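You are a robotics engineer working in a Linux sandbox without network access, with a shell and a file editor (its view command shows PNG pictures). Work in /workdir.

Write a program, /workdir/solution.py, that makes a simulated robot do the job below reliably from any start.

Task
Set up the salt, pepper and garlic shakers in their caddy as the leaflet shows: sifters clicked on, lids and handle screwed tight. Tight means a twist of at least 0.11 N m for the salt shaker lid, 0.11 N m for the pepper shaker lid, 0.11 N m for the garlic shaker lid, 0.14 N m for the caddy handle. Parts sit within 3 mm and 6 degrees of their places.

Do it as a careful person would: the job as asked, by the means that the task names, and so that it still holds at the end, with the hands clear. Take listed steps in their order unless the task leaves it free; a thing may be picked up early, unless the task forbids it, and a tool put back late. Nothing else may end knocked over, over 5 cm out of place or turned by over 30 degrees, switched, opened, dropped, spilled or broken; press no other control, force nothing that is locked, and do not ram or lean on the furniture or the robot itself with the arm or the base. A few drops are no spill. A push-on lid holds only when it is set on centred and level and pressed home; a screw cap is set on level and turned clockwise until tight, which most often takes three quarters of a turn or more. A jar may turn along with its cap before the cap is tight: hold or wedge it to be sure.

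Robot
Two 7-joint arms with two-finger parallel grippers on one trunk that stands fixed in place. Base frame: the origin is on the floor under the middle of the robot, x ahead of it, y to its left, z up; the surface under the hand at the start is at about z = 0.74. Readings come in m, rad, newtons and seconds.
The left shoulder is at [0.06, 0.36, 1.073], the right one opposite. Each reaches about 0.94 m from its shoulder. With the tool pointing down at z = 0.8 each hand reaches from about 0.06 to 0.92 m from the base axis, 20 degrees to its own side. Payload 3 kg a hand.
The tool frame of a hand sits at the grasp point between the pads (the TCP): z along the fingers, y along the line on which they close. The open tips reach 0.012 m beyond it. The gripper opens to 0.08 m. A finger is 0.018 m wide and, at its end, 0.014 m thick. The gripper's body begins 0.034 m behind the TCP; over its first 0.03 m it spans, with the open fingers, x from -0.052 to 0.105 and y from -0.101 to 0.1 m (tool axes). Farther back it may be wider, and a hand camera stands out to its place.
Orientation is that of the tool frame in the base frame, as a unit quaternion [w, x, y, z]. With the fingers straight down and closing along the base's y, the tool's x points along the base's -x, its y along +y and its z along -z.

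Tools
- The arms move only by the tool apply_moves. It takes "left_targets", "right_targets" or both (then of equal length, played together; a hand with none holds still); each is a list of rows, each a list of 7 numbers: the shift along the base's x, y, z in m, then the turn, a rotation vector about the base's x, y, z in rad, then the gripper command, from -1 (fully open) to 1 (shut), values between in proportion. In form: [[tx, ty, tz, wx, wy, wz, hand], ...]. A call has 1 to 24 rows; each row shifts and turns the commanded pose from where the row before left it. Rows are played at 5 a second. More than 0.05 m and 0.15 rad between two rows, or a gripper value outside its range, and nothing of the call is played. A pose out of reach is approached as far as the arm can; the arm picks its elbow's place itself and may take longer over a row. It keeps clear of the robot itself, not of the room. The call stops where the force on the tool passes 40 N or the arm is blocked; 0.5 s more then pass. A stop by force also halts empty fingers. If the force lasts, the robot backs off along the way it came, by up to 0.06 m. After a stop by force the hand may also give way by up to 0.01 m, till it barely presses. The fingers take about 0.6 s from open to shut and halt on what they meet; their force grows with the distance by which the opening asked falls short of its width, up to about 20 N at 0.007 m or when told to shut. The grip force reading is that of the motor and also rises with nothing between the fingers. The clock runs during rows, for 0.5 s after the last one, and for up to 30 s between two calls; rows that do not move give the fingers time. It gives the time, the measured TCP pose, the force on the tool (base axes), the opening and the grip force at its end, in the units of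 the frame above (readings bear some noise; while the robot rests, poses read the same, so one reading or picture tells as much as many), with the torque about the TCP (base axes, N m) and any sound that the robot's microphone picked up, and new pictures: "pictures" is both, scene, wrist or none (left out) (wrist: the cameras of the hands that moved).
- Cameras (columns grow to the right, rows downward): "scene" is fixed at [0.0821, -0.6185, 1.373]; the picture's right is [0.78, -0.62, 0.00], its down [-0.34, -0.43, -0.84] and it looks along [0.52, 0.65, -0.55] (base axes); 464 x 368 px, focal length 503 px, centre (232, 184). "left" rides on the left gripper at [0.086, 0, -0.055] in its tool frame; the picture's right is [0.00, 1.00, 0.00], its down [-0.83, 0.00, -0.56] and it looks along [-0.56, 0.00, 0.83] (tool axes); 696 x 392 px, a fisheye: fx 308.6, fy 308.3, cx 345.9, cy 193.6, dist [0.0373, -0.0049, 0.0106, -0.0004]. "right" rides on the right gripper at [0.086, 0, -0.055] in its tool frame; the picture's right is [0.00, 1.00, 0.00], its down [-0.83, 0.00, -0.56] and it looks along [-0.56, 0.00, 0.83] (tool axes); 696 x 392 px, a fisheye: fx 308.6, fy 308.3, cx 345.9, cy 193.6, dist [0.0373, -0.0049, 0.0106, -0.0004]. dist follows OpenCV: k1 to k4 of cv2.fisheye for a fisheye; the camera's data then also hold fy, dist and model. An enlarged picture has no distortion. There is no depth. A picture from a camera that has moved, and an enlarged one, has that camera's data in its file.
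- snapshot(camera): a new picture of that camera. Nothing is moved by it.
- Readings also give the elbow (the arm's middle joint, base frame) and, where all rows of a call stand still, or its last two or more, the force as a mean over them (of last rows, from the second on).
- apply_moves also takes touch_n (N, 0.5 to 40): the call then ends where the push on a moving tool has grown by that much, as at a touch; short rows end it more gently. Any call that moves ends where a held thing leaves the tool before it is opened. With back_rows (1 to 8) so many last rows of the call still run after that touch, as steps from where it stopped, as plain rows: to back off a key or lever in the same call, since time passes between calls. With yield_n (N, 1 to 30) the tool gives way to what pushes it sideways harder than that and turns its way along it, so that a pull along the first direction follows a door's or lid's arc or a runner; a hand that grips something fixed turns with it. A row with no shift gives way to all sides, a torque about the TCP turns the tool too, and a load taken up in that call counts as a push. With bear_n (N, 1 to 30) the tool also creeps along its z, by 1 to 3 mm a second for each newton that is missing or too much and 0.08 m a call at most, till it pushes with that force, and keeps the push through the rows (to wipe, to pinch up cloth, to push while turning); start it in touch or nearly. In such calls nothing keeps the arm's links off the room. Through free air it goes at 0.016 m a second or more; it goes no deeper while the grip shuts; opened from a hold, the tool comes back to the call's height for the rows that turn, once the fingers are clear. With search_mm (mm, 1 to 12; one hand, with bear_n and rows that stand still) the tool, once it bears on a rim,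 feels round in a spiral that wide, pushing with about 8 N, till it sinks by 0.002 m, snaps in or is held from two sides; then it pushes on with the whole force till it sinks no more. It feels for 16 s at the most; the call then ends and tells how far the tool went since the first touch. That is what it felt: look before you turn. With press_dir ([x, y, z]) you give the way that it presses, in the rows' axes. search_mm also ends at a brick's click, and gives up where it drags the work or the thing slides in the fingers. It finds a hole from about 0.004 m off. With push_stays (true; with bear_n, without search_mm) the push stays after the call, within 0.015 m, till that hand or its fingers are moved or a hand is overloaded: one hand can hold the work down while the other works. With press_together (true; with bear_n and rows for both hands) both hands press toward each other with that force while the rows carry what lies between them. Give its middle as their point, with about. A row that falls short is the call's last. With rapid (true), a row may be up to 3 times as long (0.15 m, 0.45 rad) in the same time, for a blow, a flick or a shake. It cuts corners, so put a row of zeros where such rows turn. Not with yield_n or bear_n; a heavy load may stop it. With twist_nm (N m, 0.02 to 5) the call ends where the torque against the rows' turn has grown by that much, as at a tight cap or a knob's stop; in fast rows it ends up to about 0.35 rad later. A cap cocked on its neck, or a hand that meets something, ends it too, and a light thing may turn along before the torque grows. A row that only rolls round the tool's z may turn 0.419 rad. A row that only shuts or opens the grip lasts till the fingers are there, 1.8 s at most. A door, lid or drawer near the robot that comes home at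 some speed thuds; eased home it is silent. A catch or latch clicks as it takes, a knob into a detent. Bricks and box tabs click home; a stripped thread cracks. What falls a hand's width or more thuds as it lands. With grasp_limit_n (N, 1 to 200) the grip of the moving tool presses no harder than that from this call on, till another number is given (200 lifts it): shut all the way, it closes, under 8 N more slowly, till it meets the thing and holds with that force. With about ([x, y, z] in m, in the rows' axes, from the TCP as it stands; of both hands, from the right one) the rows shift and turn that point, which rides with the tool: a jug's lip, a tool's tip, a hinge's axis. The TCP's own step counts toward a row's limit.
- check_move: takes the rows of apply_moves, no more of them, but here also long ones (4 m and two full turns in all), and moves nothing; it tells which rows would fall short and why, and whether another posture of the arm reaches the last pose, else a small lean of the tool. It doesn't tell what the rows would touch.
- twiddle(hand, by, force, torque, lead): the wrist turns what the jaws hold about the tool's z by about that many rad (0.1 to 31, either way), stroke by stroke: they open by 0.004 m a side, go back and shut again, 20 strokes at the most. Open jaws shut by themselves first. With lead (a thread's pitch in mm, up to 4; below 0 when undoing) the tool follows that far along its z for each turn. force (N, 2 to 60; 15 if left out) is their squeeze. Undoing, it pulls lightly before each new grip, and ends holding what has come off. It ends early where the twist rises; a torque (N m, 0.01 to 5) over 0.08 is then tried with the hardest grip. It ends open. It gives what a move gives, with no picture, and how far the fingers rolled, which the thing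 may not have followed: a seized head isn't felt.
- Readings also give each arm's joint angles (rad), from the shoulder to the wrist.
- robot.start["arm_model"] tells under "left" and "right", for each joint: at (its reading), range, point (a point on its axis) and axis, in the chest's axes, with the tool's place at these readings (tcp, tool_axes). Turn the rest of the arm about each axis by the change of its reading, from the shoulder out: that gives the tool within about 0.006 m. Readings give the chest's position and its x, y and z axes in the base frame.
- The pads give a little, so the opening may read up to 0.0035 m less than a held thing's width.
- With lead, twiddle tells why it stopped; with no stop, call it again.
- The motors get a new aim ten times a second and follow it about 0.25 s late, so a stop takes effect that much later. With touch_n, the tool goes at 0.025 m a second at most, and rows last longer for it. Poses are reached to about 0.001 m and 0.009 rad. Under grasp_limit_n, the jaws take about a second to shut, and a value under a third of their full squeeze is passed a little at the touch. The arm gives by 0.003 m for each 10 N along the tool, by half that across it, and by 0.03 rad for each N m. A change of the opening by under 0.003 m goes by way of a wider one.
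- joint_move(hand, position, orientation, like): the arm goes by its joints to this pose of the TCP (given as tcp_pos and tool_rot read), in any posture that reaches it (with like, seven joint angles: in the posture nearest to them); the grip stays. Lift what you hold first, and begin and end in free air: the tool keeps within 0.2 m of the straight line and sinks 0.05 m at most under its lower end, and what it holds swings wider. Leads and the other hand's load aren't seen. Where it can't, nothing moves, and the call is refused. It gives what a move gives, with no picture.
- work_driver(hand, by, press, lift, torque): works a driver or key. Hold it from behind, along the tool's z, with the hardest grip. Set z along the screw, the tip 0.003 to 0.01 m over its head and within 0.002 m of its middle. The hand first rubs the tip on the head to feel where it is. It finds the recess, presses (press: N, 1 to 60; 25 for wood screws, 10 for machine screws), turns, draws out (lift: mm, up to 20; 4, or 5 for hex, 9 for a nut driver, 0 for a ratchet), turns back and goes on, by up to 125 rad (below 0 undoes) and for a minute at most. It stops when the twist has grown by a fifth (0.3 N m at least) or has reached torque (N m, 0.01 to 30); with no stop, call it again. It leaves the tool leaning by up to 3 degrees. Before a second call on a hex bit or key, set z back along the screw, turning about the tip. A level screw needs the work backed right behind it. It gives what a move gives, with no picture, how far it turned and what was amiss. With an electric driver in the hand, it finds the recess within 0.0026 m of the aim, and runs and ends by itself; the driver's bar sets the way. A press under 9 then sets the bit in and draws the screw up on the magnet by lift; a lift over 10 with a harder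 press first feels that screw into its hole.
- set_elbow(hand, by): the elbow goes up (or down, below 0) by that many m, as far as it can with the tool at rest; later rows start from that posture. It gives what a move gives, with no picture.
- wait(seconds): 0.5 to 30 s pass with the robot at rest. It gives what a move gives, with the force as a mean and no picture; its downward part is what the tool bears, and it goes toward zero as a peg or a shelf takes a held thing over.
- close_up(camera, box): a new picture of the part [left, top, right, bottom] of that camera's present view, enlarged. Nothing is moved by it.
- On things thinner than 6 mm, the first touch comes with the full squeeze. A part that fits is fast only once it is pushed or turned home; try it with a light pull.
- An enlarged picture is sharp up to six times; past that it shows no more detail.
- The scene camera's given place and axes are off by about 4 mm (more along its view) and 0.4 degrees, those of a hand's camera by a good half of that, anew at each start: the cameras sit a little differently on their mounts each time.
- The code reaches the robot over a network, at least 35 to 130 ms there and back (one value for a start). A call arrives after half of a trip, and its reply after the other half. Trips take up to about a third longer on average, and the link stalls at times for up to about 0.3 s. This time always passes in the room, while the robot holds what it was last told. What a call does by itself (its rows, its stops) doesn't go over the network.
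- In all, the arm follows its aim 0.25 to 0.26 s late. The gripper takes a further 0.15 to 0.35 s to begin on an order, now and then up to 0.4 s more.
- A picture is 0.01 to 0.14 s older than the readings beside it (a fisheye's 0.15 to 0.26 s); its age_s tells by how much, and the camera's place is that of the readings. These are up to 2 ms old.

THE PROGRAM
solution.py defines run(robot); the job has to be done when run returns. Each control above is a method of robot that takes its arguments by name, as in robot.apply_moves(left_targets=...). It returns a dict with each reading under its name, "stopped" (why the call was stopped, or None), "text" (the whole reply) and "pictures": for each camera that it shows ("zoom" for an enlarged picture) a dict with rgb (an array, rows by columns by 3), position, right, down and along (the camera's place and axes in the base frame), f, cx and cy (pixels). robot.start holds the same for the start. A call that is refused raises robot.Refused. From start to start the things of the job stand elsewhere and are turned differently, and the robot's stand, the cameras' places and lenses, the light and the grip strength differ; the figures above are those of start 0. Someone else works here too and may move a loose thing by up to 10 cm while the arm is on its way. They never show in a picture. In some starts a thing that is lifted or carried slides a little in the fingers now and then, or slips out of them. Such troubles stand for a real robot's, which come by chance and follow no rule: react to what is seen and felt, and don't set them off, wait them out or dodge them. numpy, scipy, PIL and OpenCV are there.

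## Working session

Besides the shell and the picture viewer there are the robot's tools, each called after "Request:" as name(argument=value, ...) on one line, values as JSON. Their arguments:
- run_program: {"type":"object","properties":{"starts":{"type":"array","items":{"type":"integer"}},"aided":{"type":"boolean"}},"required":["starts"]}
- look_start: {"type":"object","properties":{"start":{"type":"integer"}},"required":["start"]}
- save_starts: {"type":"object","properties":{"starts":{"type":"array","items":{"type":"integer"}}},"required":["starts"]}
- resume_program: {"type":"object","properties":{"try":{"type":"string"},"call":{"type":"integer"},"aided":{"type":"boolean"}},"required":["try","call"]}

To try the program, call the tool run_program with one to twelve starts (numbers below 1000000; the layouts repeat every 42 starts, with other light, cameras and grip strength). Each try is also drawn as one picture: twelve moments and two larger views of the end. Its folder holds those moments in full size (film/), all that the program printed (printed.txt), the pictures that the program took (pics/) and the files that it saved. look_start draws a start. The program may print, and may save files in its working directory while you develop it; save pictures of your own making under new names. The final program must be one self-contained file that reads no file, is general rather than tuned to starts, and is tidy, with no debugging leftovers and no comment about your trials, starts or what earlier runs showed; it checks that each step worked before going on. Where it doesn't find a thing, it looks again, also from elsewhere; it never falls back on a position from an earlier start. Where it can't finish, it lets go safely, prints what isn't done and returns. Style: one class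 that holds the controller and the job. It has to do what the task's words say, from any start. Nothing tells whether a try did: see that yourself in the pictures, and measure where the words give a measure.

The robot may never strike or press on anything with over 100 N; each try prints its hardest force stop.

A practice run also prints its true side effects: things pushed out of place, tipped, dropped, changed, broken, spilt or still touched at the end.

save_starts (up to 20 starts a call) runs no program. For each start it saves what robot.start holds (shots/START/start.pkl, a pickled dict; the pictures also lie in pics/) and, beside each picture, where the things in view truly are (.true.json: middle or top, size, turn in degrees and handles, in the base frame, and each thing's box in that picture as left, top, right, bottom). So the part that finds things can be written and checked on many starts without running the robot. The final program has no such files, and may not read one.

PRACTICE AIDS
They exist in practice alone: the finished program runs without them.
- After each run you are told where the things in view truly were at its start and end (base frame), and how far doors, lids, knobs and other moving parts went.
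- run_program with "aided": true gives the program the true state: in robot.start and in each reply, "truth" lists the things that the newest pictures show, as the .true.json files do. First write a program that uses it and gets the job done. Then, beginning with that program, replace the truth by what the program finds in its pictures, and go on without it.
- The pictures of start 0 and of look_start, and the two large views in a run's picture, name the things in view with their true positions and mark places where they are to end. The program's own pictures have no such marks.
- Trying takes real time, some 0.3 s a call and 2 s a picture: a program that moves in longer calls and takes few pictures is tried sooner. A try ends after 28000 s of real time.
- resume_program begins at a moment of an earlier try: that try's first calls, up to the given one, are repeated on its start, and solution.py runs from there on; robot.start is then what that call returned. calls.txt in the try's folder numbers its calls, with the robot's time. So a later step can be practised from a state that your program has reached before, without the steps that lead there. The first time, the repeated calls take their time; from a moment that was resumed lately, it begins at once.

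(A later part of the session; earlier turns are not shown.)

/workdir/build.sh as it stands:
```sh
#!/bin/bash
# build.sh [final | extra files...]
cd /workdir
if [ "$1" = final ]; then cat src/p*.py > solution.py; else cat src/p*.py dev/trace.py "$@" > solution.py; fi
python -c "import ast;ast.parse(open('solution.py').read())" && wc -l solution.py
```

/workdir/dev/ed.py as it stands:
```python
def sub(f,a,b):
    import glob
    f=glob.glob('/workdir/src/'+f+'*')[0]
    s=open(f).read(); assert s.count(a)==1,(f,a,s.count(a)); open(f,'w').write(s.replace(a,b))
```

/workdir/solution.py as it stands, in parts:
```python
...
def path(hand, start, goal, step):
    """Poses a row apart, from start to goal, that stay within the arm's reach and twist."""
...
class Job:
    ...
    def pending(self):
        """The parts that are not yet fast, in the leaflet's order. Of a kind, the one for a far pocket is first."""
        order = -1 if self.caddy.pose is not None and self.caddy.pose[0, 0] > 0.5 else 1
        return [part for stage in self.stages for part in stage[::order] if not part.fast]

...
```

Request:
run_program(starts=[215,216,217,218,219,220,221,222,223,224,225,226])

```text
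start 215: the program ran to its end; ended at 681 s after 245 calls; force stops 0; side effects: none; picture: runs/037_start215/film.png
truly, at the start (base frame, m): iron caddy middle [0.658, 0.059, 0.762], turned -8.0 degrees; salt shaker middle [0.474, 0.3, 0.786], turned -58.0 degrees; pepper shaker middle [0.659, 0.396, 0.786], turned -86.0 degrees; garlic shaker middle [0.58, 0.198, 0.786], turned -176.0 degrees; salt sifter middle [0.718, 0.184, 0.745], turned 154.0 degrees; salt shaker lid middle [0.45, -0.14, 0.753], turned 116.0 degrees; pepper sifter middle [0.446, 0.208, 0.745], turned -166.0 degrees; pepper shaker lid middle [0.736, -0.14, 0.762], turned 24.0 degrees; garlic sifter middle [0.58, -0.214, 0.754], turned 147.0 degrees; garlic shaker lid middle [0.42, -0.045, 0.753], turned 91.0 degrees; caddy handle middle [0.646, -0.075, 0.81], turned 27.0 degrees; shaker lid board middle [0.67, -0.147, 0.759], turned -90.0 degrees; orange t-shirt middle [0.776, -0.383, 0.772], its own corners (two of the hem, then the upper outer ends) [[0.769, -0.304, 0.741], [0.778, -0.376, 0.741], [0.676, -0.431, 0.741], [0.851, -0.328, 0.741]], the middle of its top edge [0.752, -0.467, 0.745], 20% lying open; shaker jar board middle [0.67, 0.29, 0.759], turned -90.0 degrees
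truly, at the end (base frame, m): iron caddy middle [0.659, 0.06, 0.762], turned -8.0 degrees; salt shaker middle [0.585, 0.061, 0.797], turned -8.0 degrees; pepper shaker middle [0.657, 0.051, 0.797], turned -9.0 degrees; garlic shaker middle [0.728, 0.042, 0.797], turned 172.0 degrees; salt sifter middle [0.585, 0.061, 0.84], turned -127.0 degrees; salt shaker lid middle [0.585, 0.061, 0.836], turned 26.0 degrees; pepper sifter middle [0.657, 0.051, 0.84], turned -150.0 degrees; pepper shaker lid middle [0.657, 0.051, 0.836], turned -133.0 degrees; garlic shaker lid middle [0.728, 0.042, 0.836], turned -80.0 degrees; caddy handle middle [0.666, 0.11, 0.832], turned 30.0 degrees
The shakers are in the caddy, the sifters are on, and the lids and the handle are tight.

start 216: the program ran to its end; ended at 668 s after 247 calls; force stops 0; side effects: none; picture: runs/037_start216/film.png
truly, at the start (base frame, m): iron caddy middle [0.64, -0.011, 0.762], turned 88.0 degrees; salt shaker middle [0.535, 0.187, 0.795], turned -42.0 degrees; pepper shaker middle [0.738, 0.23, 0.795], turned 78.0 degrees; garlic shaker middle [0.502, 0.032, 0.786], turned 27.0 degrees; salt sifter middle [0.588, -0.386, 0.745], turned 64.0 degrees; salt shaker lid middle [0.618, -0.28, 0.762], turned 149.0 degrees; pepper sifter middle [0.769, -0.262, 0.754], turned 165.0 degrees; pepper shaker lid middle [0.415, -0.277, 0.753], turned 3.0 degrees; garlic sifter middle [0.756, 0.065, 0.745], turned -113.0 degrees; garlic shaker lid middle [0.463, -0.212, 0.753], turned -7.0 degrees; caddy handle middle [0.718, -0.163, 0.81], turned -177.0 degrees; shaker jar board middle [0.652, 0.189, 0.759], turned -91.0 degrees; teal towel middle [0.734, 0.403, 0.765], its own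 corners [[0.858, 0.378, 0.744], [0.761, 0.412, 0.741], [0.608, 0.452, 0.741], [0.758, 0.478, 0.741]], 19% lying open; shaker lid board middle [0.67, -0.247, 0.759], turned -90.0 degrees
truly, at the end (base frame, m): iron caddy middle [0.64, -0.011, 0.762], turned 88.0 degrees; salt shaker middle [0.646, -0.083, 0.797], turned -92.0 degrees; pepper shaker middle [0.649, -0.011, 0.797], turned 89.0 degrees; garlic shaker middle [0.651, 0.061, 0.797], turned 0.0 degrees; salt sifter middle [0.646, -0.083, 0.84], turned 77.0 degrees; salt shaker lid middle [0.646, -0.083, 0.836], turned 66.0 degrees; pepper sifter middle [0.649, -0.011, 0.84], turned -111.0 degrees; pepper shaker lid middle [0.649, -0.011, 0.836], turned -152.0 degrees; garlic sifter middle [0.651, 0.061, 0.84], turned -91.0 degrees; garlic shaker lid middle [0.651, 0.061, 0.836], turned 175.0 degrees; caddy handle middle [0.589, -0.009, 0.832], turned -179.0 degrees
The shakers are in the caddy, the sifters are on, and the lids and the handle are tight.

start 217: the program ran to its end; ended at 795 s after 300 calls; force stops 0; side effects: none; picture: runs/037_start217/film.png
truly, at the start (base frame, m): iron caddy middle [0.63, 0.025, 0.762], turned -90.0 degrees; salt shaker middle [0.525, 0.298, 0.795], turned -89.0 degrees; pepper shaker middle [0.587, 0.184, 0.795], turned -119.0 degrees; garlic shaker middle [0.691, 0.347, 0.79], turned -17.0 degrees; salt sifter middle [0.748, 0.123, 0.745], turned -179.0 degrees; salt shaker lid middle [0.768, -0.215, 0.762], turned -43.0 degrees; pepper sifter middle [0.688, -0.212, 0.754], turned -174.0 degrees; pepper shaker lid middle [0.751, -0.06, 0.753], turned 84.0 degrees; garlic sifter middle [0.596, -0.134, 0.754], turned 46.0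 degrees; garlic shaker lid middle [0.779, 0.056, 0.753], turned 20.0 degrees; caddy handle middle [0.487, -0.131, 0.801], turned -49.0 degrees; shaker jar board middle [0.659, 0.244, 0.759], turned -86.0 degrees; shaker lid board middle [0.67, -0.197, 0.759], turned -90.0 degrees; orange t-shirt middle [0.776, -0.433, 0.772], its own corners (two of the hem, then the upper outer ends) [[0.769, -0.354, 0.741], [0.778, -0.426, 0.741], [0.676, -0.481, 0.741], [0.851, -0.378, 0.741]], the middle of its top edge [0.752, -0.517, 0.745], 20% lying open; teal towel middle [0.734, 0.453, 0.765], its own corners [[0.858, 0.428, 0.744], [0.761, 0.462, 0.741], [0.608, 0.502, 0.741], [0.758, 0.528, 0.741]], 19% lying open; seasoning leaflet middle [0.935, 0.047, 0.873], turned -87.0 degrees
truly, at the end (base frame, m): iron caddy middle [0.63, 0.025, 0.762], turned -90.0 degrees; salt shaker middle [0.621, 0.097, 0.797], turned -91.0 degrees; pepper shaker middle [0.621, 0.026, 0.797], turned -179.0 degrees; garlic shaker middle [0.621, -0.047, 0.797], turned -180.0 degrees; salt shaker lid middle [0.621, 0.097, 0.836], turned -146.0 degrees; pepper shaker lid middle [0.621, 0.026, 0.836], turned -117.0 degrees; garlic shaker lid middle [0.621, -0.047, 0.836], turned 130.0 degrees; caddy handle middle [0.681, 0.025, 0.832], turned -45.0 degrees
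The shakers are in the caddy, the sifters are on, and the lids and the handle are tight.

start 218: the program ran to its end; ended at 704 s after 249 calls; force stops 0; side effects: none; picture: runs/037_start218/film.png
truly, at the start (base frame, m): iron caddy middle [0.68, 0.075, 0.762], turned -90.0 degrees; salt shaker middle [0.817, 0.174, 0.786], turned 131.0 degrees; pepper shaker middle [0.664, 0.265, 0.795], turned -19.0 degrees; garlic shaker middle [0.548, 0.162, 0.786], turned -92.0 degrees; salt sifter middle [0.725, -0.238, 0.754], turned 147.0 degrees; salt shaker lid middle [0.654, -0.197, 0.762], turned -147.0 degrees; pepper sifter middle [0.568, 0.029, 0.745], turned 119.0 degrees; pepper shaker lid middle [0.524, -0.138, 0.753], turned -76.0 degrees; garlic sifter middle [0.819, 0.044, 0.745], turned 116.0 degrees; garlic shaker lid middle [0.726, -0.104, 0.762], turned -75.0 degrees; caddy handle middle [0.806, -0.058, 0.81], turned 20.0 degrees; shaker lid board middle [0.72, -0.147, 0.759], turned -90.0 degrees; shaker jar board middle [0.72, 0.29, 0.759], turned -90.0 degrees; orange t-shirt middle [0.826, -0.383, 0.772], its own corners (two of the hem, then the upper outer ends) [[0.819, -0.304, 0.741], [0.828, -0.376, 0.741], [0.726, -0.431, 0.741], [0.901, -0.328, 0.741]], the middle of its top edge [0.802, -0.467, 0.745], 20% lying open; teal towel middle [0.784, 0.503, 0.765], its own corners [[0.908, 0.478, 0.744], [0.811, 0.512, 0.741], [0.658, 0.552, 0.741], [0.808, 0.578, 0.741]], 19% lying open
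truly, at the end (base frame, m): iron caddy middle [0.68, 0.075, 0.762], turned -90.0 degrees; salt shaker middle [0.67, 0.147, 0.797], turned -180.0 degrees; pepper shaker middle [0.671, 0.075, 0.797], turned -1.0 degrees; garlic shaker middle [0.671, 0.003, 0.797], turned 179.0 degrees; salt shaker lid middle [0.67, 0.147, 0.836], turned 22.0 degrees; pepper shaker lid middle [0.671, 0.075, 0.836], turned 59.0 degrees; garlic shaker lid middle [0.671, 0.003, 0.836], turned -164.0 degrees; caddy handle middle [0.731, 0.075, 0.832], turned 20.0 degrees
The shakers are in the caddy, the sifters are on, and the lids and the handle are tight.

start 219: the program ran to its end; ended at 684 s after 255 calls; force stops 0; side effects: none; picture: runs/037_start219/film.png
truly, at the start (base frame, m): iron caddy middle [0.634, -0.067, 0.762], turned -94.0 degrees; salt shaker middle [0.569, 0.235, 0.79], turned 65.0 degrees; pepper shaker middle [0.789, 0.238, 0.786], turned -44.0 degrees; garlic shaker middle [0.611, 0.131, 0.795], turned 65.0 degrees; salt sifter middle [0.904, -0.333, 0.745], turned -93.0 degrees; salt shaker lid middle [0.788, -0.148, 0.753], turned -129.0 degrees; pepper sifter middle [0.498, -0.117, 0.745], turned -20.0 degrees; pepper shaker lid middle [0.501, -0.05, 0.753], turned 129.0 degrees; garlic sifter middle [0.736, -0.319, 0.754], turned 149.0 degrees; garlic shaker lid middle [0.686, -0.38, 0.762], turned -178.0 degrees; caddy handle middle [0.52, -0.252, 0.801], turned 12.0 degrees; shaker jar board middle [0.67, 0.14, 0.759], turned -90.0 degrees; teal towel middle [0.734, 0.353, 0.765], its own corners [[0.858, 0.328, 0.744], [0.761, 0.362, 0.741], [0.608, 0.402, 0.741], [0.758, 0.428, 0.741]], 19% lying open; shaker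 lid board middle [0.67, -0.297, 0.759], turned -90.0 degrees
truly, at the end (base frame, m): iron caddy middle [0.635, -0.067, 0.762], turned -94.0 degrees; salt shaker middle [0.631, 0.004, 0.797], turned -3.0 degrees; pepper shaker middle [0.625, -0.067, 0.797], turned -94.0 degrees; garlic shaker middle [0.621, -0.139, 0.797], turned 86.0 degrees; salt sifter middle [0.631, 0.004, 0.84], turned -96.0 degrees; salt shaker lid middle [0.631, 0.004, 0.836], turned 0.0 degrees; pepper sifter middle [0.625, -0.067, 0.84], turned 0.0 degrees; pepper shaker lid middle [0.625, -0.067, 0.836], turned 74.0 degrees; garlic sifter middle [0.621, -0.139, 0.84], turned 105.0 degrees; garlic shaker lid middle [0.621, -0.139, 0.836], turned 144.0 degrees; caddy handle middle [0.685, -0.071, 0.832], turned 18.0 degrees
The shakers are in the caddy, the sifters are on, and the lids and the handle are tight.

start 220: the program ran to its end; ended at 788 s after 292 calls; force stops 0; side effects: none; picture: runs/037_start220/film.png
truly, at the start (base frame, m): iron caddy middle [0.582, 0.072, 0.762], turned 179.0 degrees; salt shaker middle [0.634, 0.197, 0.795], turned 45.0 degrees; pepper shaker middle [0.776, 0.074, 0.786], turned 93.0 degrees; garlic shaker middle [0.518, 0.208, 0.792], turned -142.0 degrees; salt sifter middle [0.648, -0.212, 0.754], turned 101.0 degrees; salt shaker lid middle [0.765, -0.043, 0.753], turned 161.0 degrees; pepper sifter middle [0.762, -0.303, 0.752], turned -91.0 degrees; pepper shaker lid middle [0.468, -0.127, 0.753], turned 149.0 degrees; garlic sifter middle [0.515, -0.236, 0.745], turned 109.0 degrees; garlic shaker lid middle [0.649, -0.069, 0.753], turned -24.0 degrees; caddy handle middle [0.642, -0.372, 0.754],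 turned -179.0 degrees; orange t-shirt middle [0.776, -0.433, 0.772], its own corners (two of the hem, then the upper outer ends) [[0.769, -0.354, 0.741], [0.778, -0.426, 0.741], [0.676, -0.481, 0.741], [0.851, -0.378, 0.741]], the middle of its top edge [0.752, -0.517, 0.745], 20% lying open; shaker lid board middle [0.67, -0.197, 0.759], turned -90.0 degrees; shaker jar board middle [0.67, 0.24, 0.759], turned -90.0 degrees
truly, at the end (base frame, m): iron caddy middle [0.582, 0.072, 0.762], turned 179.0 degrees; salt shaker middle [0.654, 0.08, 0.797], turned 91.0 degrees; pepper shaker middle [0.582, 0.081, 0.797], turned 89.0 degrees; garlic shaker middle [0.511, 0.082, 0.797], turned -91.0 degrees; salt sifter middle [0.654, 0.08, 0.84], turned 109.0 degrees; salt shaker lid middle [0.654, 0.08, 0.836], turned -15.0 degrees; pepper sifter middle [0.582, 0.081, 0.84], turned 3.0 degrees; pepper shaker lid middle [0.582, 0.081, 0.836], turned -44.0 degrees; garlic sifter middle [0.511, 0.082, 0.84], turned 115.0 degrees; garlic shaker lid middle [0.511, 0.082, 0.836], turned 106.0 degrees; caddy handle middle [0.582, 0.021, 0.832], turned 59.0 degrees
The shakers are in the caddy, the sifters are on, and the lids and the handle are tight.

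start 221: the program ran to its end; ended at 924 s after 324 calls; force stops 0; side effects: none; picture: runs/037_start221/film.png
truly, at the start (base frame, m): iron caddy middle [0.582, 0.092, 0.762], turned -156.0 degrees; salt shaker middle [0.827, 0.102, 0.786], turned 141.0 degrees; pepper shaker middle [0.813, 0.242, 0.795], turned 76.0 degrees; garlic shaker middle [0.69, 0.335, 0.795], turned 42.0 degrees; salt sifter middle [0.628, -0.2, 0.754], turned -170.0 degrees; salt shaker lid middle [0.808, -0.019, 0.753], turned 115.0 degrees; pepper sifter middle [0.581, -0.089, 0.753], turned -18.0 degrees; pepper shaker lid middle [0.925, -0.184, 0.753], turned -56.0 degrees; garlic sifter middle [0.564, -0.222, 0.745], turned 17.0 degrees; garlic shaker lid middle [0.646, -0.108, 0.762], turned -92.0 degrees; caddy handle middle [0.716, -0.054, 0.81], turned -127.0 degrees; shaker lid board middle [0.72, -0.147, 0.759], turned -90.0 degrees; shaker jar board middle [0.716, 0.289, 0.759], turned -94.0 degrees; orange t-shirt middle [0.826, -0.383, 0.772], its own corners (two of the hem, then the upper outer ends) [[0.819, -0.304, 0.741], [0.828, -0.376, 0.741], [0.726, -0.431, 0.741], [0.901, -0.328, 0.741]], the middle of its top edge [0.802, -0.467, 0.745], 20% lying open
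truly, at the end (base frame, m): iron caddy middle [0.582, 0.091, 0.762], turned -157.0 degrees; salt shaker middle [0.644, 0.128, 0.797], turned 115.0 degrees; pepper shaker middle [0.578, 0.1, 0.797], turned -66.0 degrees; garlic shaker middle [0.512, 0.071, 0.797], turned 23.0 degrees; salt shaker lid middle [0.644, 0.128, 0.836], turned -56.0 degrees; pepper sifter middle [0.578, 0.1, 0.84], turned 175.0 degrees; pepper shaker lid middle [0.578, 0.1, 0.836], turned -148.0 degrees; garlic sifter middle [0.512, 0.071, 0.84], turned 28.0 degrees; garlic shaker lid middle [0.512, 0.071, 0.836], turned 78.0 degrees; caddy handle middle [0.602, 0.044, 0.832], turned -121.0 degrees
The shakers are in the caddy, the sifters are on, and the lids and the handle are tight.

start 222: the program ran to its end; ended at 745 s after 276 calls; force stops 0; side effects: none; picture: runs/037_start222/film.png
truly, at the start (base frame, m): iron caddy middle [0.63, 0.075, 0.762], turned -90.0 degrees; salt shaker middle [0.558, 0.298, 0.795], turned -157.0 degrees; pepper shaker middle [0.778, 0.149, 0.786], turned -82.0 degrees; garlic shaker middle [0.599, 0.443, 0.763], turned 96.0 degrees; salt sifter middle [0.74, -0.021, 0.745], turned -75.0 degrees; salt shaker lid middle [0.499, 0.04, 0.753], turned 175.0 degrees; pepper sifter middle [0.471, 0.161, 0.745], turned 127.0 degrees; pepper shaker lid middle [0.719, -0.18, 0.762], turned 162.0 degrees; garlic sifter middle [0.751, 0.055, 0.745], turned -84.0 degrees; garlic shaker lid middle [0.521, -0.197, 0.759], turned -136.0 degrees; caddy handle middle [0.684, -0.095, 0.81], turned 158.0 degrees; shaker jar board middle [0.67, 0.29, 0.759], turned -90.0 degrees; shaker lid board middle [0.666, -0.148, 0.759],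 turned -90.0 degrees; orange t-shirt middle [0.776, -0.383, 0.772], its own corners (two of the hem, then the upper outer ends) [[0.769, -0.304, 0.741], [0.778, -0.376, 0.741], [0.676, -0.431, 0.741], [0.851, -0.328, 0.741]], the middle of its top edge [0.752, -0.467, 0.745], 20% lying open
truly, at the end (base frame, m): iron caddy middle [0.63, 0.075, 0.762], turned -90.0 degrees; salt shaker middle [0.621, 0.147, 0.797], turned 178.0 degrees; pepper shaker middle [0.621, 0.074, 0.797], turned -180.0 degrees; garlic shaker middle [0.622, 0.003, 0.797], turned 0.0 degrees; salt shaker lid middle [0.621, 0.147, 0.836], turned -67.0 degrees; pepper sifter middle [0.621, 0.074, 0.84], turned 103.0 degrees; pepper shaker lid middle [0.621, 0.074, 0.836], turned -32.0 degrees; garlic sifter middle [0.622, 0.003, 0.84], turned -99.0 degrees; garlic shaker lid middle [0.622, 0.003, 0.836], turned 133.0 degrees; caddy handle middle [0.681, 0.075, 0.832], turned 158.0 degrees
The shakers are in the caddy, the sifters are on, and the lids and the handle are tight.

start 223: the program ran to its end; ended at 676 s after 239 calls; force stops 0; side effects: none; picture: runs/037_start223/film.png
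truly, at the start (base frame, m): iron caddy middle [0.63, 0.075, 0.762], turned -90.0 degrees; salt shaker middle [0.475, 0.236, 0.786], turned -123.0 degrees; pepper shaker middle [0.597, 0.374, 0.792], turned 43.0 degrees; garlic shaker middle [0.768, 0.101, 0.786], turned -112.0 degrees; salt sifter middle [0.505, 0.058, 0.745], turned 110.0 degrees; salt shaker lid middle [0.492, -0.218, 0.753], turned 62.0 degrees; pepper sifter middle [0.516, 0.124, 0.745], turned -123.0 degrees; pepper shaker lid middle [0.785, -0.169, 0.762], turned -166.0 degrees; garlic sifter middle [0.756, -0.015, 0.745], turned -168.0 degrees; garlic shaker lid middle [0.592, -0.153, 0.762], turned -113.0 degrees; caddy handle middle [0.695, -0.176, 0.81], turned 123.0 degrees; shaker jar board middle [0.675, 0.293, 0.759], turned -88.0 degrees; shaker lid board middle [0.68, -0.157, 0.759], turned -89.0 degrees; teal towel middle [0.734, 0.503, 0.765], its own corners [[0.858, 0.478, 0.744], [0.761, 0.512, 0.741], [0.608, 0.552, 0.741], [0.758, 0.578, 0.741]], 19% lying open; orange t-shirt middle [0.776, -0.383, 0.772], its own corners (two of the hem, then the upper outer ends) [[0.769, -0.304, 0.741], [0.778, -0.376, 0.741], [0.676, -0.431, 0.741], [0.851, -0.328, 0.741]], the middle of its top edge [0.752, -0.467, 0.745], 20% lying open
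truly, at the end (base frame, m): iron caddy middle [0.63, 0.075, 0.762], turned -90.0 degrees; salt shaker middle [0.621, 0.146, 0.797], turned 180.0 degrees; pepper shaker middle [0.621, 0.076, 0.797], turned 0.0 degrees; garlic shaker middle [0.622, 0.004, 0.797], turned 180.0 degrees; salt sifter middle [0.621, 0.146, 0.84], turned 18.0 degrees; salt shaker lid middle [0.621, 0.146, 0.836], turned -53.0 degrees; pepper sifter middle [0.621, 0.076, 0.84], turned 157.0 degrees; pepper shaker lid middle [0.621, 0.076, 0.836], turned -77.0 degrees; garlic sifter middle [0.622, 0.004, 0.84], turned -173.0 degrees; garlic shaker lid middle [0.622, 0.004, 0.836], turned 67.0 degrees; caddy handle middle [0.681, 0.075, 0.832], turned 125.0 degrees
The shakers are in the caddy, the sifters are on, and the lids and the handle are tight.

start 224: the program ran to its end; ended at 705 s after 259 calls; force stops 0; side effects: none; picture: runs/037_start224/film.png
truly, at the start (base frame, m): iron caddy middle [0.621, 0.133, 0.762], turned -95.0 degrees; salt shaker middle [0.532, 0.321, 0.795], turned -81.0 degrees; pepper shaker middle [0.604, 0.342, 0.795], turned -33.0 degrees; garlic shaker middle [0.479, 0.119, 0.786], turned -82.0 degrees; salt sifter middle [0.419, -0.102, 0.745], turned -116.0 degrees; salt shaker lid middle [0.498, 0.213, 0.753], turned -79.0 degrees; pepper sifter middle [0.668, -0.191, 0.754], turned 58.0 degrees; pepper shaker lid middle [0.775, -0.04, 0.762], turned -170.0 degrees; garlic sifter middle [0.567, -0.054, 0.754], turned 159.0 degrees; garlic shaker lid middle [0.832, -0.195, 0.753], turned -82.0 degrees; caddy handle middle [0.68, -0.109, 0.81], turned 150.0 degrees; shaker jar board middle [0.663, 0.336, 0.759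], turned -86.0 degrees; shaker lid board middle [0.67, -0.097, 0.759], turned -90.0 degrees; orange t-shirt middle [0.776, -0.333, 0.772], its own corners (two of the hem, then the upper outer ends) [[0.769, -0.254, 0.741], [0.778, -0.326, 0.741], [0.676, -0.381, 0.741], [0.851, -0.278, 0.741]], the middle of its top edge [0.752, -0.417, 0.745], 20% lying open
truly, at the end (base frame, m): iron caddy middle [0.622, 0.133, 0.762], turned -95.0 degrees; salt shaker middle [0.619, 0.206, 0.797], turned -95.0 degrees; pepper shaker middle [0.613, 0.133, 0.797], turned -96.0 degrees; garlic shaker middle [0.606, 0.062, 0.797], turned 175.0 degrees; salt shaker lid middle [0.619, 0.206, 0.836], turned 21.0 degrees; pepper shaker lid middle [0.613, 0.133, 0.836], turned 104.0 degrees; garlic shaker lid middle [0.606, 0.062, 0.836], turned 13.0 degrees; caddy handle middle [0.673, 0.128, 0.832], turned 155.0 degrees; shaker jar board middle [0.663, 0.336, 0.759], turned -86.0 degrees
The shakers are in the caddy, the sifters are on, and the lids and the handle are tight.

start 225: the program ran to its end; ended at 738 s after 275 calls; force stops 0; side effects: none; picture: runs/037_start225/film.png
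truly, at the start (base frame, m): iron caddy middle [0.556, 0.062, 0.762], turned 176.0 degrees; salt shaker middle [0.609, 0.221, 0.795], turned 118.0 degrees; pepper shaker middle [0.489, 0.196, 0.786], turned 172.0 degrees; garlic shaker middle [0.388, 0.256, 0.786], turned 175.0 degrees; salt sifter middle [0.774, -0.037, 0.745], turned -68.0 degrees; salt shaker lid middle [0.689, -0.263, 0.762], turned -3.0 degrees; pepper sifter middle [0.474, -0.195, 0.745], turned 3.0 degrees; pepper shaker lid middle [0.727, 0.095, 0.753], turned 81.0 degrees; garlic sifter middle [0.628, -0.09, 0.752], turned 14.0 degrees; garlic shaker lid middle [0.533, -0.107, 0.759], turned -8.0 degrees; caddy handle middle [0.668, -0.186, 0.81], turned -109.0 degrees; shaker lid board middle [0.67, -0.197, 0.759], turned -90.0 degrees; shaker jar board middle [0.673, 0.234, 0.759], turned -93.0 degrees; orange t-shirt middle [0.776, -0.433, 0.772], its own corners (two of the hem, then the upper outer ends) [[0.769, -0.354, 0.741], [0.778, -0.426, 0.741], [0.676, -0.482, 0.741], [0.851, -0.378, 0.741]], the middle of its top edge [0.751, -0.517, 0.745], 20% lying open
truly, at the end (base frame, m): iron caddy middle [0.556, 0.061, 0.762], turned 176.0 degrees; salt shaker middle [0.628, 0.065, 0.797], turned -3.0 degrees; pepper shaker middle [0.556, 0.07, 0.797], turned 175.0 degrees; garlic shaker middle [0.485, 0.076, 0.797], turned -5.0 degrees; salt shaker lid middle [0.628, 0.065, 0.836], turned -166.0 degrees; pepper shaker lid middle [0.556, 0.07, 0.836], turned -104.0 degrees; garlic shaker lid middle [0.485, 0.076, 0.836], turned -178.0 degrees; caddy handle middle [0.552, 0.01, 0.832], turned -103.0 degrees
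The shakers are in the caddy, the sifters are on, and the lids and the handle are tight.

start 226: the program ran to its end; ended at 873 s after 301 calls; force stops 0; side effects: none; picture: runs/037_start226/film.png
truly, at the start (base frame, m): iron caddy middle [0.639, 0.041, 0.762], turned 75.0 degrees; salt shaker middle [0.751, 0.271, 0.795], turned -143.0 degrees; pepper shaker middle [0.824, 0.288, 0.795], turned 72.0 degrees; garlic shaker middle [0.796, 0.143, 0.79], turned 119.0 degrees; salt sifter middle [0.798, 0.064, 0.745], turned 75.0 degrees; salt shaker lid middle [0.888, -0.051, 0.753], turned 23.0 degrees; pepper sifter middle [0.862, 0.032, 0.745], turned -96.0 degrees; pepper shaker lid middle [0.788, -0.037, 0.753], turned -59.0 degrees; garlic sifter middle [0.81, -0.149, 0.754], turned -94.0 degrees; garlic shaker lid middle [0.714, -0.249, 0.762], turned 158.0 degrees; caddy handle middle [0.618, -0.192, 0.801], turned 130.0 degrees; shaker lid board middle [0.785, -0.209, 0.759], turned -94.0 degrees; shaker jar board middle [0.77, 0.24, 0.759], turned -90.0 degrees
truly, at the end (base frame, m): iron caddy middle [0.639, 0.041, 0.762], turned 75.0 degrees; salt shaker middle [0.629, -0.031, 0.797], turned 76.0 degrees; pepper shaker middle [0.647, 0.038, 0.797], turned 75.0 degrees; garlic shaker middle [0.666, 0.108, 0.797], turned 75.0 degrees; salt shaker lid middle [0.629, -0.031, 0.836], turned -180.0 degrees; pepper sifter middle [0.647, 0.038, 0.84], turned 104.0 degrees; pepper shaker lid middle [0.647, 0.038, 0.836], turned 39.0 degrees; garlic sifter middle [0.666, 0.108, 0.84], turned -70.0 degrees; garlic shaker lid middle [0.666, 0.108, 0.836], turned -20.0 degrees; caddy handle middle [0.59, 0.054, 0.832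], turned 139.0 degrees
The shakers are in the caddy, the sifters are on, and the lids and the handle are tight.
```

```bash
cd /workdir && ls runs/037_start221 runs/037_start221/film; sed -n '1,3p;60,66p' runs/037_start221/calls.txt | cut -c1-330; grep -n twiddle runs/037_start221/calls.txt | cut -c1-400 | head
```

```text
runs/037_start221:
calls.txt
film
film.png
pics
printed.txt
solution.py

runs/037_start221/film:
00_0s.png
01_54s.png
02_73s.png
03_115s.png
04_163s.png
05_211s.png
06_272s.png
07_335s.png
08_463s.png
09_585s.png
10_723s.png
11_924s.png
1 2.6 s apply_moves
2 2.7 s snapshot
3 2.8 s snapshot
60 153.1 s apply_moves
61 156.5 s apply_moves
62 156.6 s snapshot
63 156.7 s close_up
64 157.1 s close_up
65 157.9 s apply_moves
66 162.8 s apply_moves
168:168 437.1 s twiddle
265:265 685.8 s twiddle
292:292 780.3 s twiddle
319:319 859.4 s twiddle
320:320 916.5 s twiddle
```

```bash
cd /workdir && cat dev/trace.py | head -90; for d in runs/035_* runs/036_*; do echo -n "$(basename $d) $(grep -ciE 'snap[^s]' $d/log.txt) $(grep -c 'torque asked' $d/log.txt) $(grep -c 'torque grew' $d/log.txt); "; done
```

```text
# ======== development trace (not part of the final program)
import pickle, time, traceback
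np.set_printoptions(precision=4, suppress=True, linewidth=250)
_F = open('log.txt', 'w'); _T = {}; _V = []; _N = [0]; _J = [None]; _E = dict(left=0, right=0)
def _p(*a): print(*a, file=_F, flush=True)
def _mm(v): return '(' + ' '.join('%.1f' % (x * 1e3) for x in v) + ')'
class _Robot:
    def __init__(s, r):
        s._r = r; s.start = r.start; s.Refused = r.Refused; s.t = r.start['time_s']
        for t in r.start.get('truth') or []: _T[t['name']] = t
    def __getattr__(s, n):
        def call(**k):
            r = getattr(s._r, n)(**k); _N[0] += 1
            for t in r.get('truth') or []:
                o = _T.get(t['name']); j = _J[0]
                if o and 'centre' in o and np.linalg.norm(np.subtract(o['centre'], t['centre'])) > .006 and j and getattr(j, 'cur', '') != t['name']:
                    _p(f"** #{_N[0]} moved {t['name']} {o['centre']} -> {t['centre']} tilt {o.get('tilt')}->{t.get('tilt')} (last seen #{o.get('call')})")
                _T[t['name']] = dict(t, call=_N[0])
            s.t = r.get('time_s', s.t)
            for h in SIDE:
                if h + '_elbow' in r: _E[h] = max(_E[h], abs(r[h + '_elbow'][1]))
            ex = [l[:90] for l in r['text'].split('\n') if l.startswith(('heard', 'fingers rolled', 'strokes'))] + [l[:200] for l in r['text'].split('\n') if 'short by' in l or 'as far as' in l]
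            if n not in ('snapshot', 'close_up'):
                hs = [k['hand']] if 'hand' in k else [h for h in SIDE if h + '_targets' in k]
                if r['stopped'] or ex or 'touch_n' in k or 'twist_nm' in k or n != 'apply_moves':
                    h = (hs + ['right'])[0]; _p(f"   #{_N[0]} [{s.t:.0f}] {n[:7]} {h} p{r[h+'_tcp_pos']} F{r[h+'_force']} M{r[h+'_ft_torque']} w{r[h+'_opening']}", (r['stopped'] or '').split(';')[0][:130].replace('the force on the tool changed by as much as was asked', 'touch'), *ex)
            return r
        return call
def _err(part):
    t = _T.get({'caddy': 'iron caddy'}.get(part.name, part.name))
    if part.pose is None: return 'none'
    out = f"at{_mm(middle(part.kind, part.pose))} t{np.degrees(tilt(part.pose)):.1f}"
    if t and t.get('call', 0) >= _N[0] - 2: out += f" ERR{_mm(middle(part.kind, part.pose) - t['centre'])} tt{t['tilt']} ty{t['yaw']}"
    return out
_last = []
_fit0 = fit
def fit(*a, **k):
    r = _fit0(*a, **k); _last.append(r[1]); return r
def _wrap(name, after=None, before=None):
    f = getattr(Job, name)
    def g(s, *a, **k):
        if before: _p(f"#{_N[0]} [{s.robot.t:.0f}] {name}", before(s, *a))
        t0 = time.process_time(); n0 = len(_last)
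        try: r = f(s, *a, **k)
        except RuntimeError as e:
            if not getattr(e, 'seen', 0): e.seen = 1; _p(f"!! #{_N[0]} [{s.robot.t:.0f}] {name}: {e}", 'best %.2f' % max(_last[n0:] + [0]))
            raise
        if after:
            o = after(s, r, *a)
            if o: _p(f"  #{_N[0]} {name}", o, 's%.2f' % max(_last[n0:]) if _last[n0:] else '', '%.1fs' % (time.process_time() - t0) if time.process_time() - t0 > 1 else '')
        return r
    setattr(Job, name, g)
def _plan(s, r, part, *a):
    if r.hand is None: return 'NONE'
    c = r.cost; r = (r.hand, r.grasp, r.route); T = part.pose @ r[1]
    return f"{part.name} c{c:.1f} {r[0]} {r[2].__name__} h{r[1][2,3]*1e3:.1f} lam{np.degrees(np.arctan2(-r[1][2,0], -r[1][2,2])):.0f} lean{np.degrees(leaning(T)):.0f} tw{twist(r[0],T):.2f} st{stretch(r[0],T):.3f}"
_wrap('advance', before=lambda s, p: setattr(s, 'cur', p.name) or '======== ' + p.name)
_wrap('approach', before=lambda s, p, *a: setattr(s, 'cur', p.name) or p.name)
_wrap('survey', after=lambda s, r, l: '\n' + '\n'.join(f"      {p.name} {'LOST' if p.lost else ''} {_err(p)}" for p in s.parts if not p.mounted))
_wrap('plan', after=_plan)
_wrap('in_the_way', after=lambda s, r, p, c: f'-> {r and r.name}')
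_wrap('soon_barred', after=lambda s, r: r and r.name)
_wrap('inspect', after=lambda s, r, h, p, v: _err(p))
_wrap('refit', after=lambda s, r, p, v: f'{r} {p.name} {_err(p)}')
_wrap('plan_fastening', after=lambda s, r, p, P: f"{r[0]} lean{np.degrees(leaning(P@r[1])):.0f} tw{twist(r[0],P@r[1]):.2f} st{stretch(r[0],P@r[1]):.3f}")
_wrap('measure_held', after=lambda s, r: f"{r} {_err(s.held.part)} tcp-in-part{_mm(np.linalg.inv(s.held.pose)[:3,3])} axis{s.held.pose[:3,2]}")
_wrap('check_seated', after=lambda s, r, h, p: f"{_err(p)} misfit{_mm(s.misfit(p)[:2])} {p.mounted}")
_wrap('lower', after=lambda s, r, h, p, rel, o: f"{r} off{_mm(s.tcp(h)[:3,3]-rel[:3,3])}")
_wrap('reach_for', after=lambda s, r, h, p, T: f"off{_mm(s.tcp(h)[:3,3]-T[:3,3])}")
_wrap('set_grip', after=lambda s, r, h, o, *a: f"{s.opening(h)}")
_wrap('fasten', after=lambda s, r, p: f"fast {p.fast}")
_wrap('find', after=lambda s, r, v, ps, l: len(v) == 1 and '; '.join(f"{p.name} {'LOST' if p.lost else ''} {_err(p)}" for p in ps))
for _n in ('measure', 'go', 'put', 'grasp', 'turn_over', 'look_for', 'note', 'put_back'): _wrap(_n)
_view0 = Job.view
def _view(s, hand, picture):
    v = _view0(s, hand, picture)
    _V.append(dict(call=_N[0], hand=hand, tcp=s.tcp(hand), opening=s.opening(hand), mount=s.cameras[hand].mount, gains=s.cameras[hand].gains,
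                   pic={k: x for k, x in picture.items() if k != 'rgb'}, parts={p.name: p.pose for p in s.parts}, truth=dict(_T)))
    return v
Job.view = _view
def run(robot):
    job = _J[0] = Job(_Robot(robot)); t0 = time.time()
    try:
        globals().get('experiment', Job.run)(job)
    except Exception:
        _p(traceback.format_exc()); print(traceback.format_exc()[-600:])
    _p('truth', {n: (t['centre'], t.get('tilt'), t.get('yaw')) for n, t in _T.items() if any(w in n for w in ('salt', 'pepper', 'garlic', 'caddy'))})
    _p('end', job.robot.t, 'cpu %.0f' % time.process_time(), 'wall %.0f' % (time.time() - t0), 'elbow %.2f %.2f' % tuple(_E.values()))
035_start191 0 4 0; 035_start192 0 4 0; 035_start193 0 4 0; 035_start194 0 4 0; 035_start195 0 4 0; 035_start196 0 4 0; 035_start197 0 4 0; 035_start198 0 4 0; 035_start199 0 4 0; 035_start200 0 4 0; 035_start201 0 4 0; 035_start202 0 3 2; 036_start203 0 3 2; 036_start204 0 4 0; 036_start205 0 4 0; 036_start206 0 4 0; 036_start207 0 4 0; 036_start208 0 4 0; 036_start209 0 4 0; 036_start210 0 4 0; 036_start211 0 4 0; 036_start212 0 4 0; 036_start213 0 4 0; 036_start214 0 4 0; 
```

```bash
cd /workdir && for d in runs/035_* runs/036_*; do echo -n "$(basename $d) $(grep -cE 'heard.*snap' $d/log.txt); "; done; echo; cat runs/03[56]_*/log.txt | grep -oE 'heard.*' | sort | uniq -c | sort -rn | head -20
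```

```text
035_start191 3; 035_start192 3; 035_start193 3; 035_start194 3; 035_start195 3; 035_start196 3; 035_start197 3; 035_start198 3; 035_start199 3; 035_start200 3; 035_start201 3; 035_start202 3; 036_start203 3; 036_start204 3; 036_start205 3; 036_start206 3; 036_start207 3; 036_start208 3; 036_start209 3; 036_start210 3; 036_start211 3; 036_start212 3; 036_start213 3; 036_start214 3; 
     72 heard: snap
```

```bash
cd /workdir && python - <<'E'
import sys; sys.path.insert(0,'dev')
from ed import sub
sub('p5', "        trouble = None\n        while self.pending() and", "        while self.pending() and")
sub('p5', "                trouble = setback\n", "                print(f'Setback: {setback}.')\n")
sub('p5', """for part in self.pending())}. Last setback: {trouble}.")""", """for part in self.pending())}.")""")
E
./build.sh final && tail -24 solution.py && md5sum solution.py
```

```text
1774 solution.py
            self.note_seated(part)
        if not part.fast:
            (self.fasten if part.mounted else self.carry)(part)

    def run(self):
        self.survey(LOOKOUTS[0])
        while self.pending() and self.pending()[0].tries < 14:
            part = self.pending()[0]
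            part.tries += 1
            try:
                self.advance(part)
            except (RuntimeError, self.robot.Refused) as setback:
                print(f'Setback: {setback}.')
                self.withdraw()
        for hand in SIDE:
            self.park(hand)
        if self.pending():
            print(f"Not done: {', '.join(part.name for part in self.pending())}.")
        else:
            print('The shakers are in the caddy, the sifters are on, and the lids and the handle are tight.')


def run(robot):
    Job(robot).run()
79a42dc67f7f74f14d7dad31060f1e9c  solution.py
```

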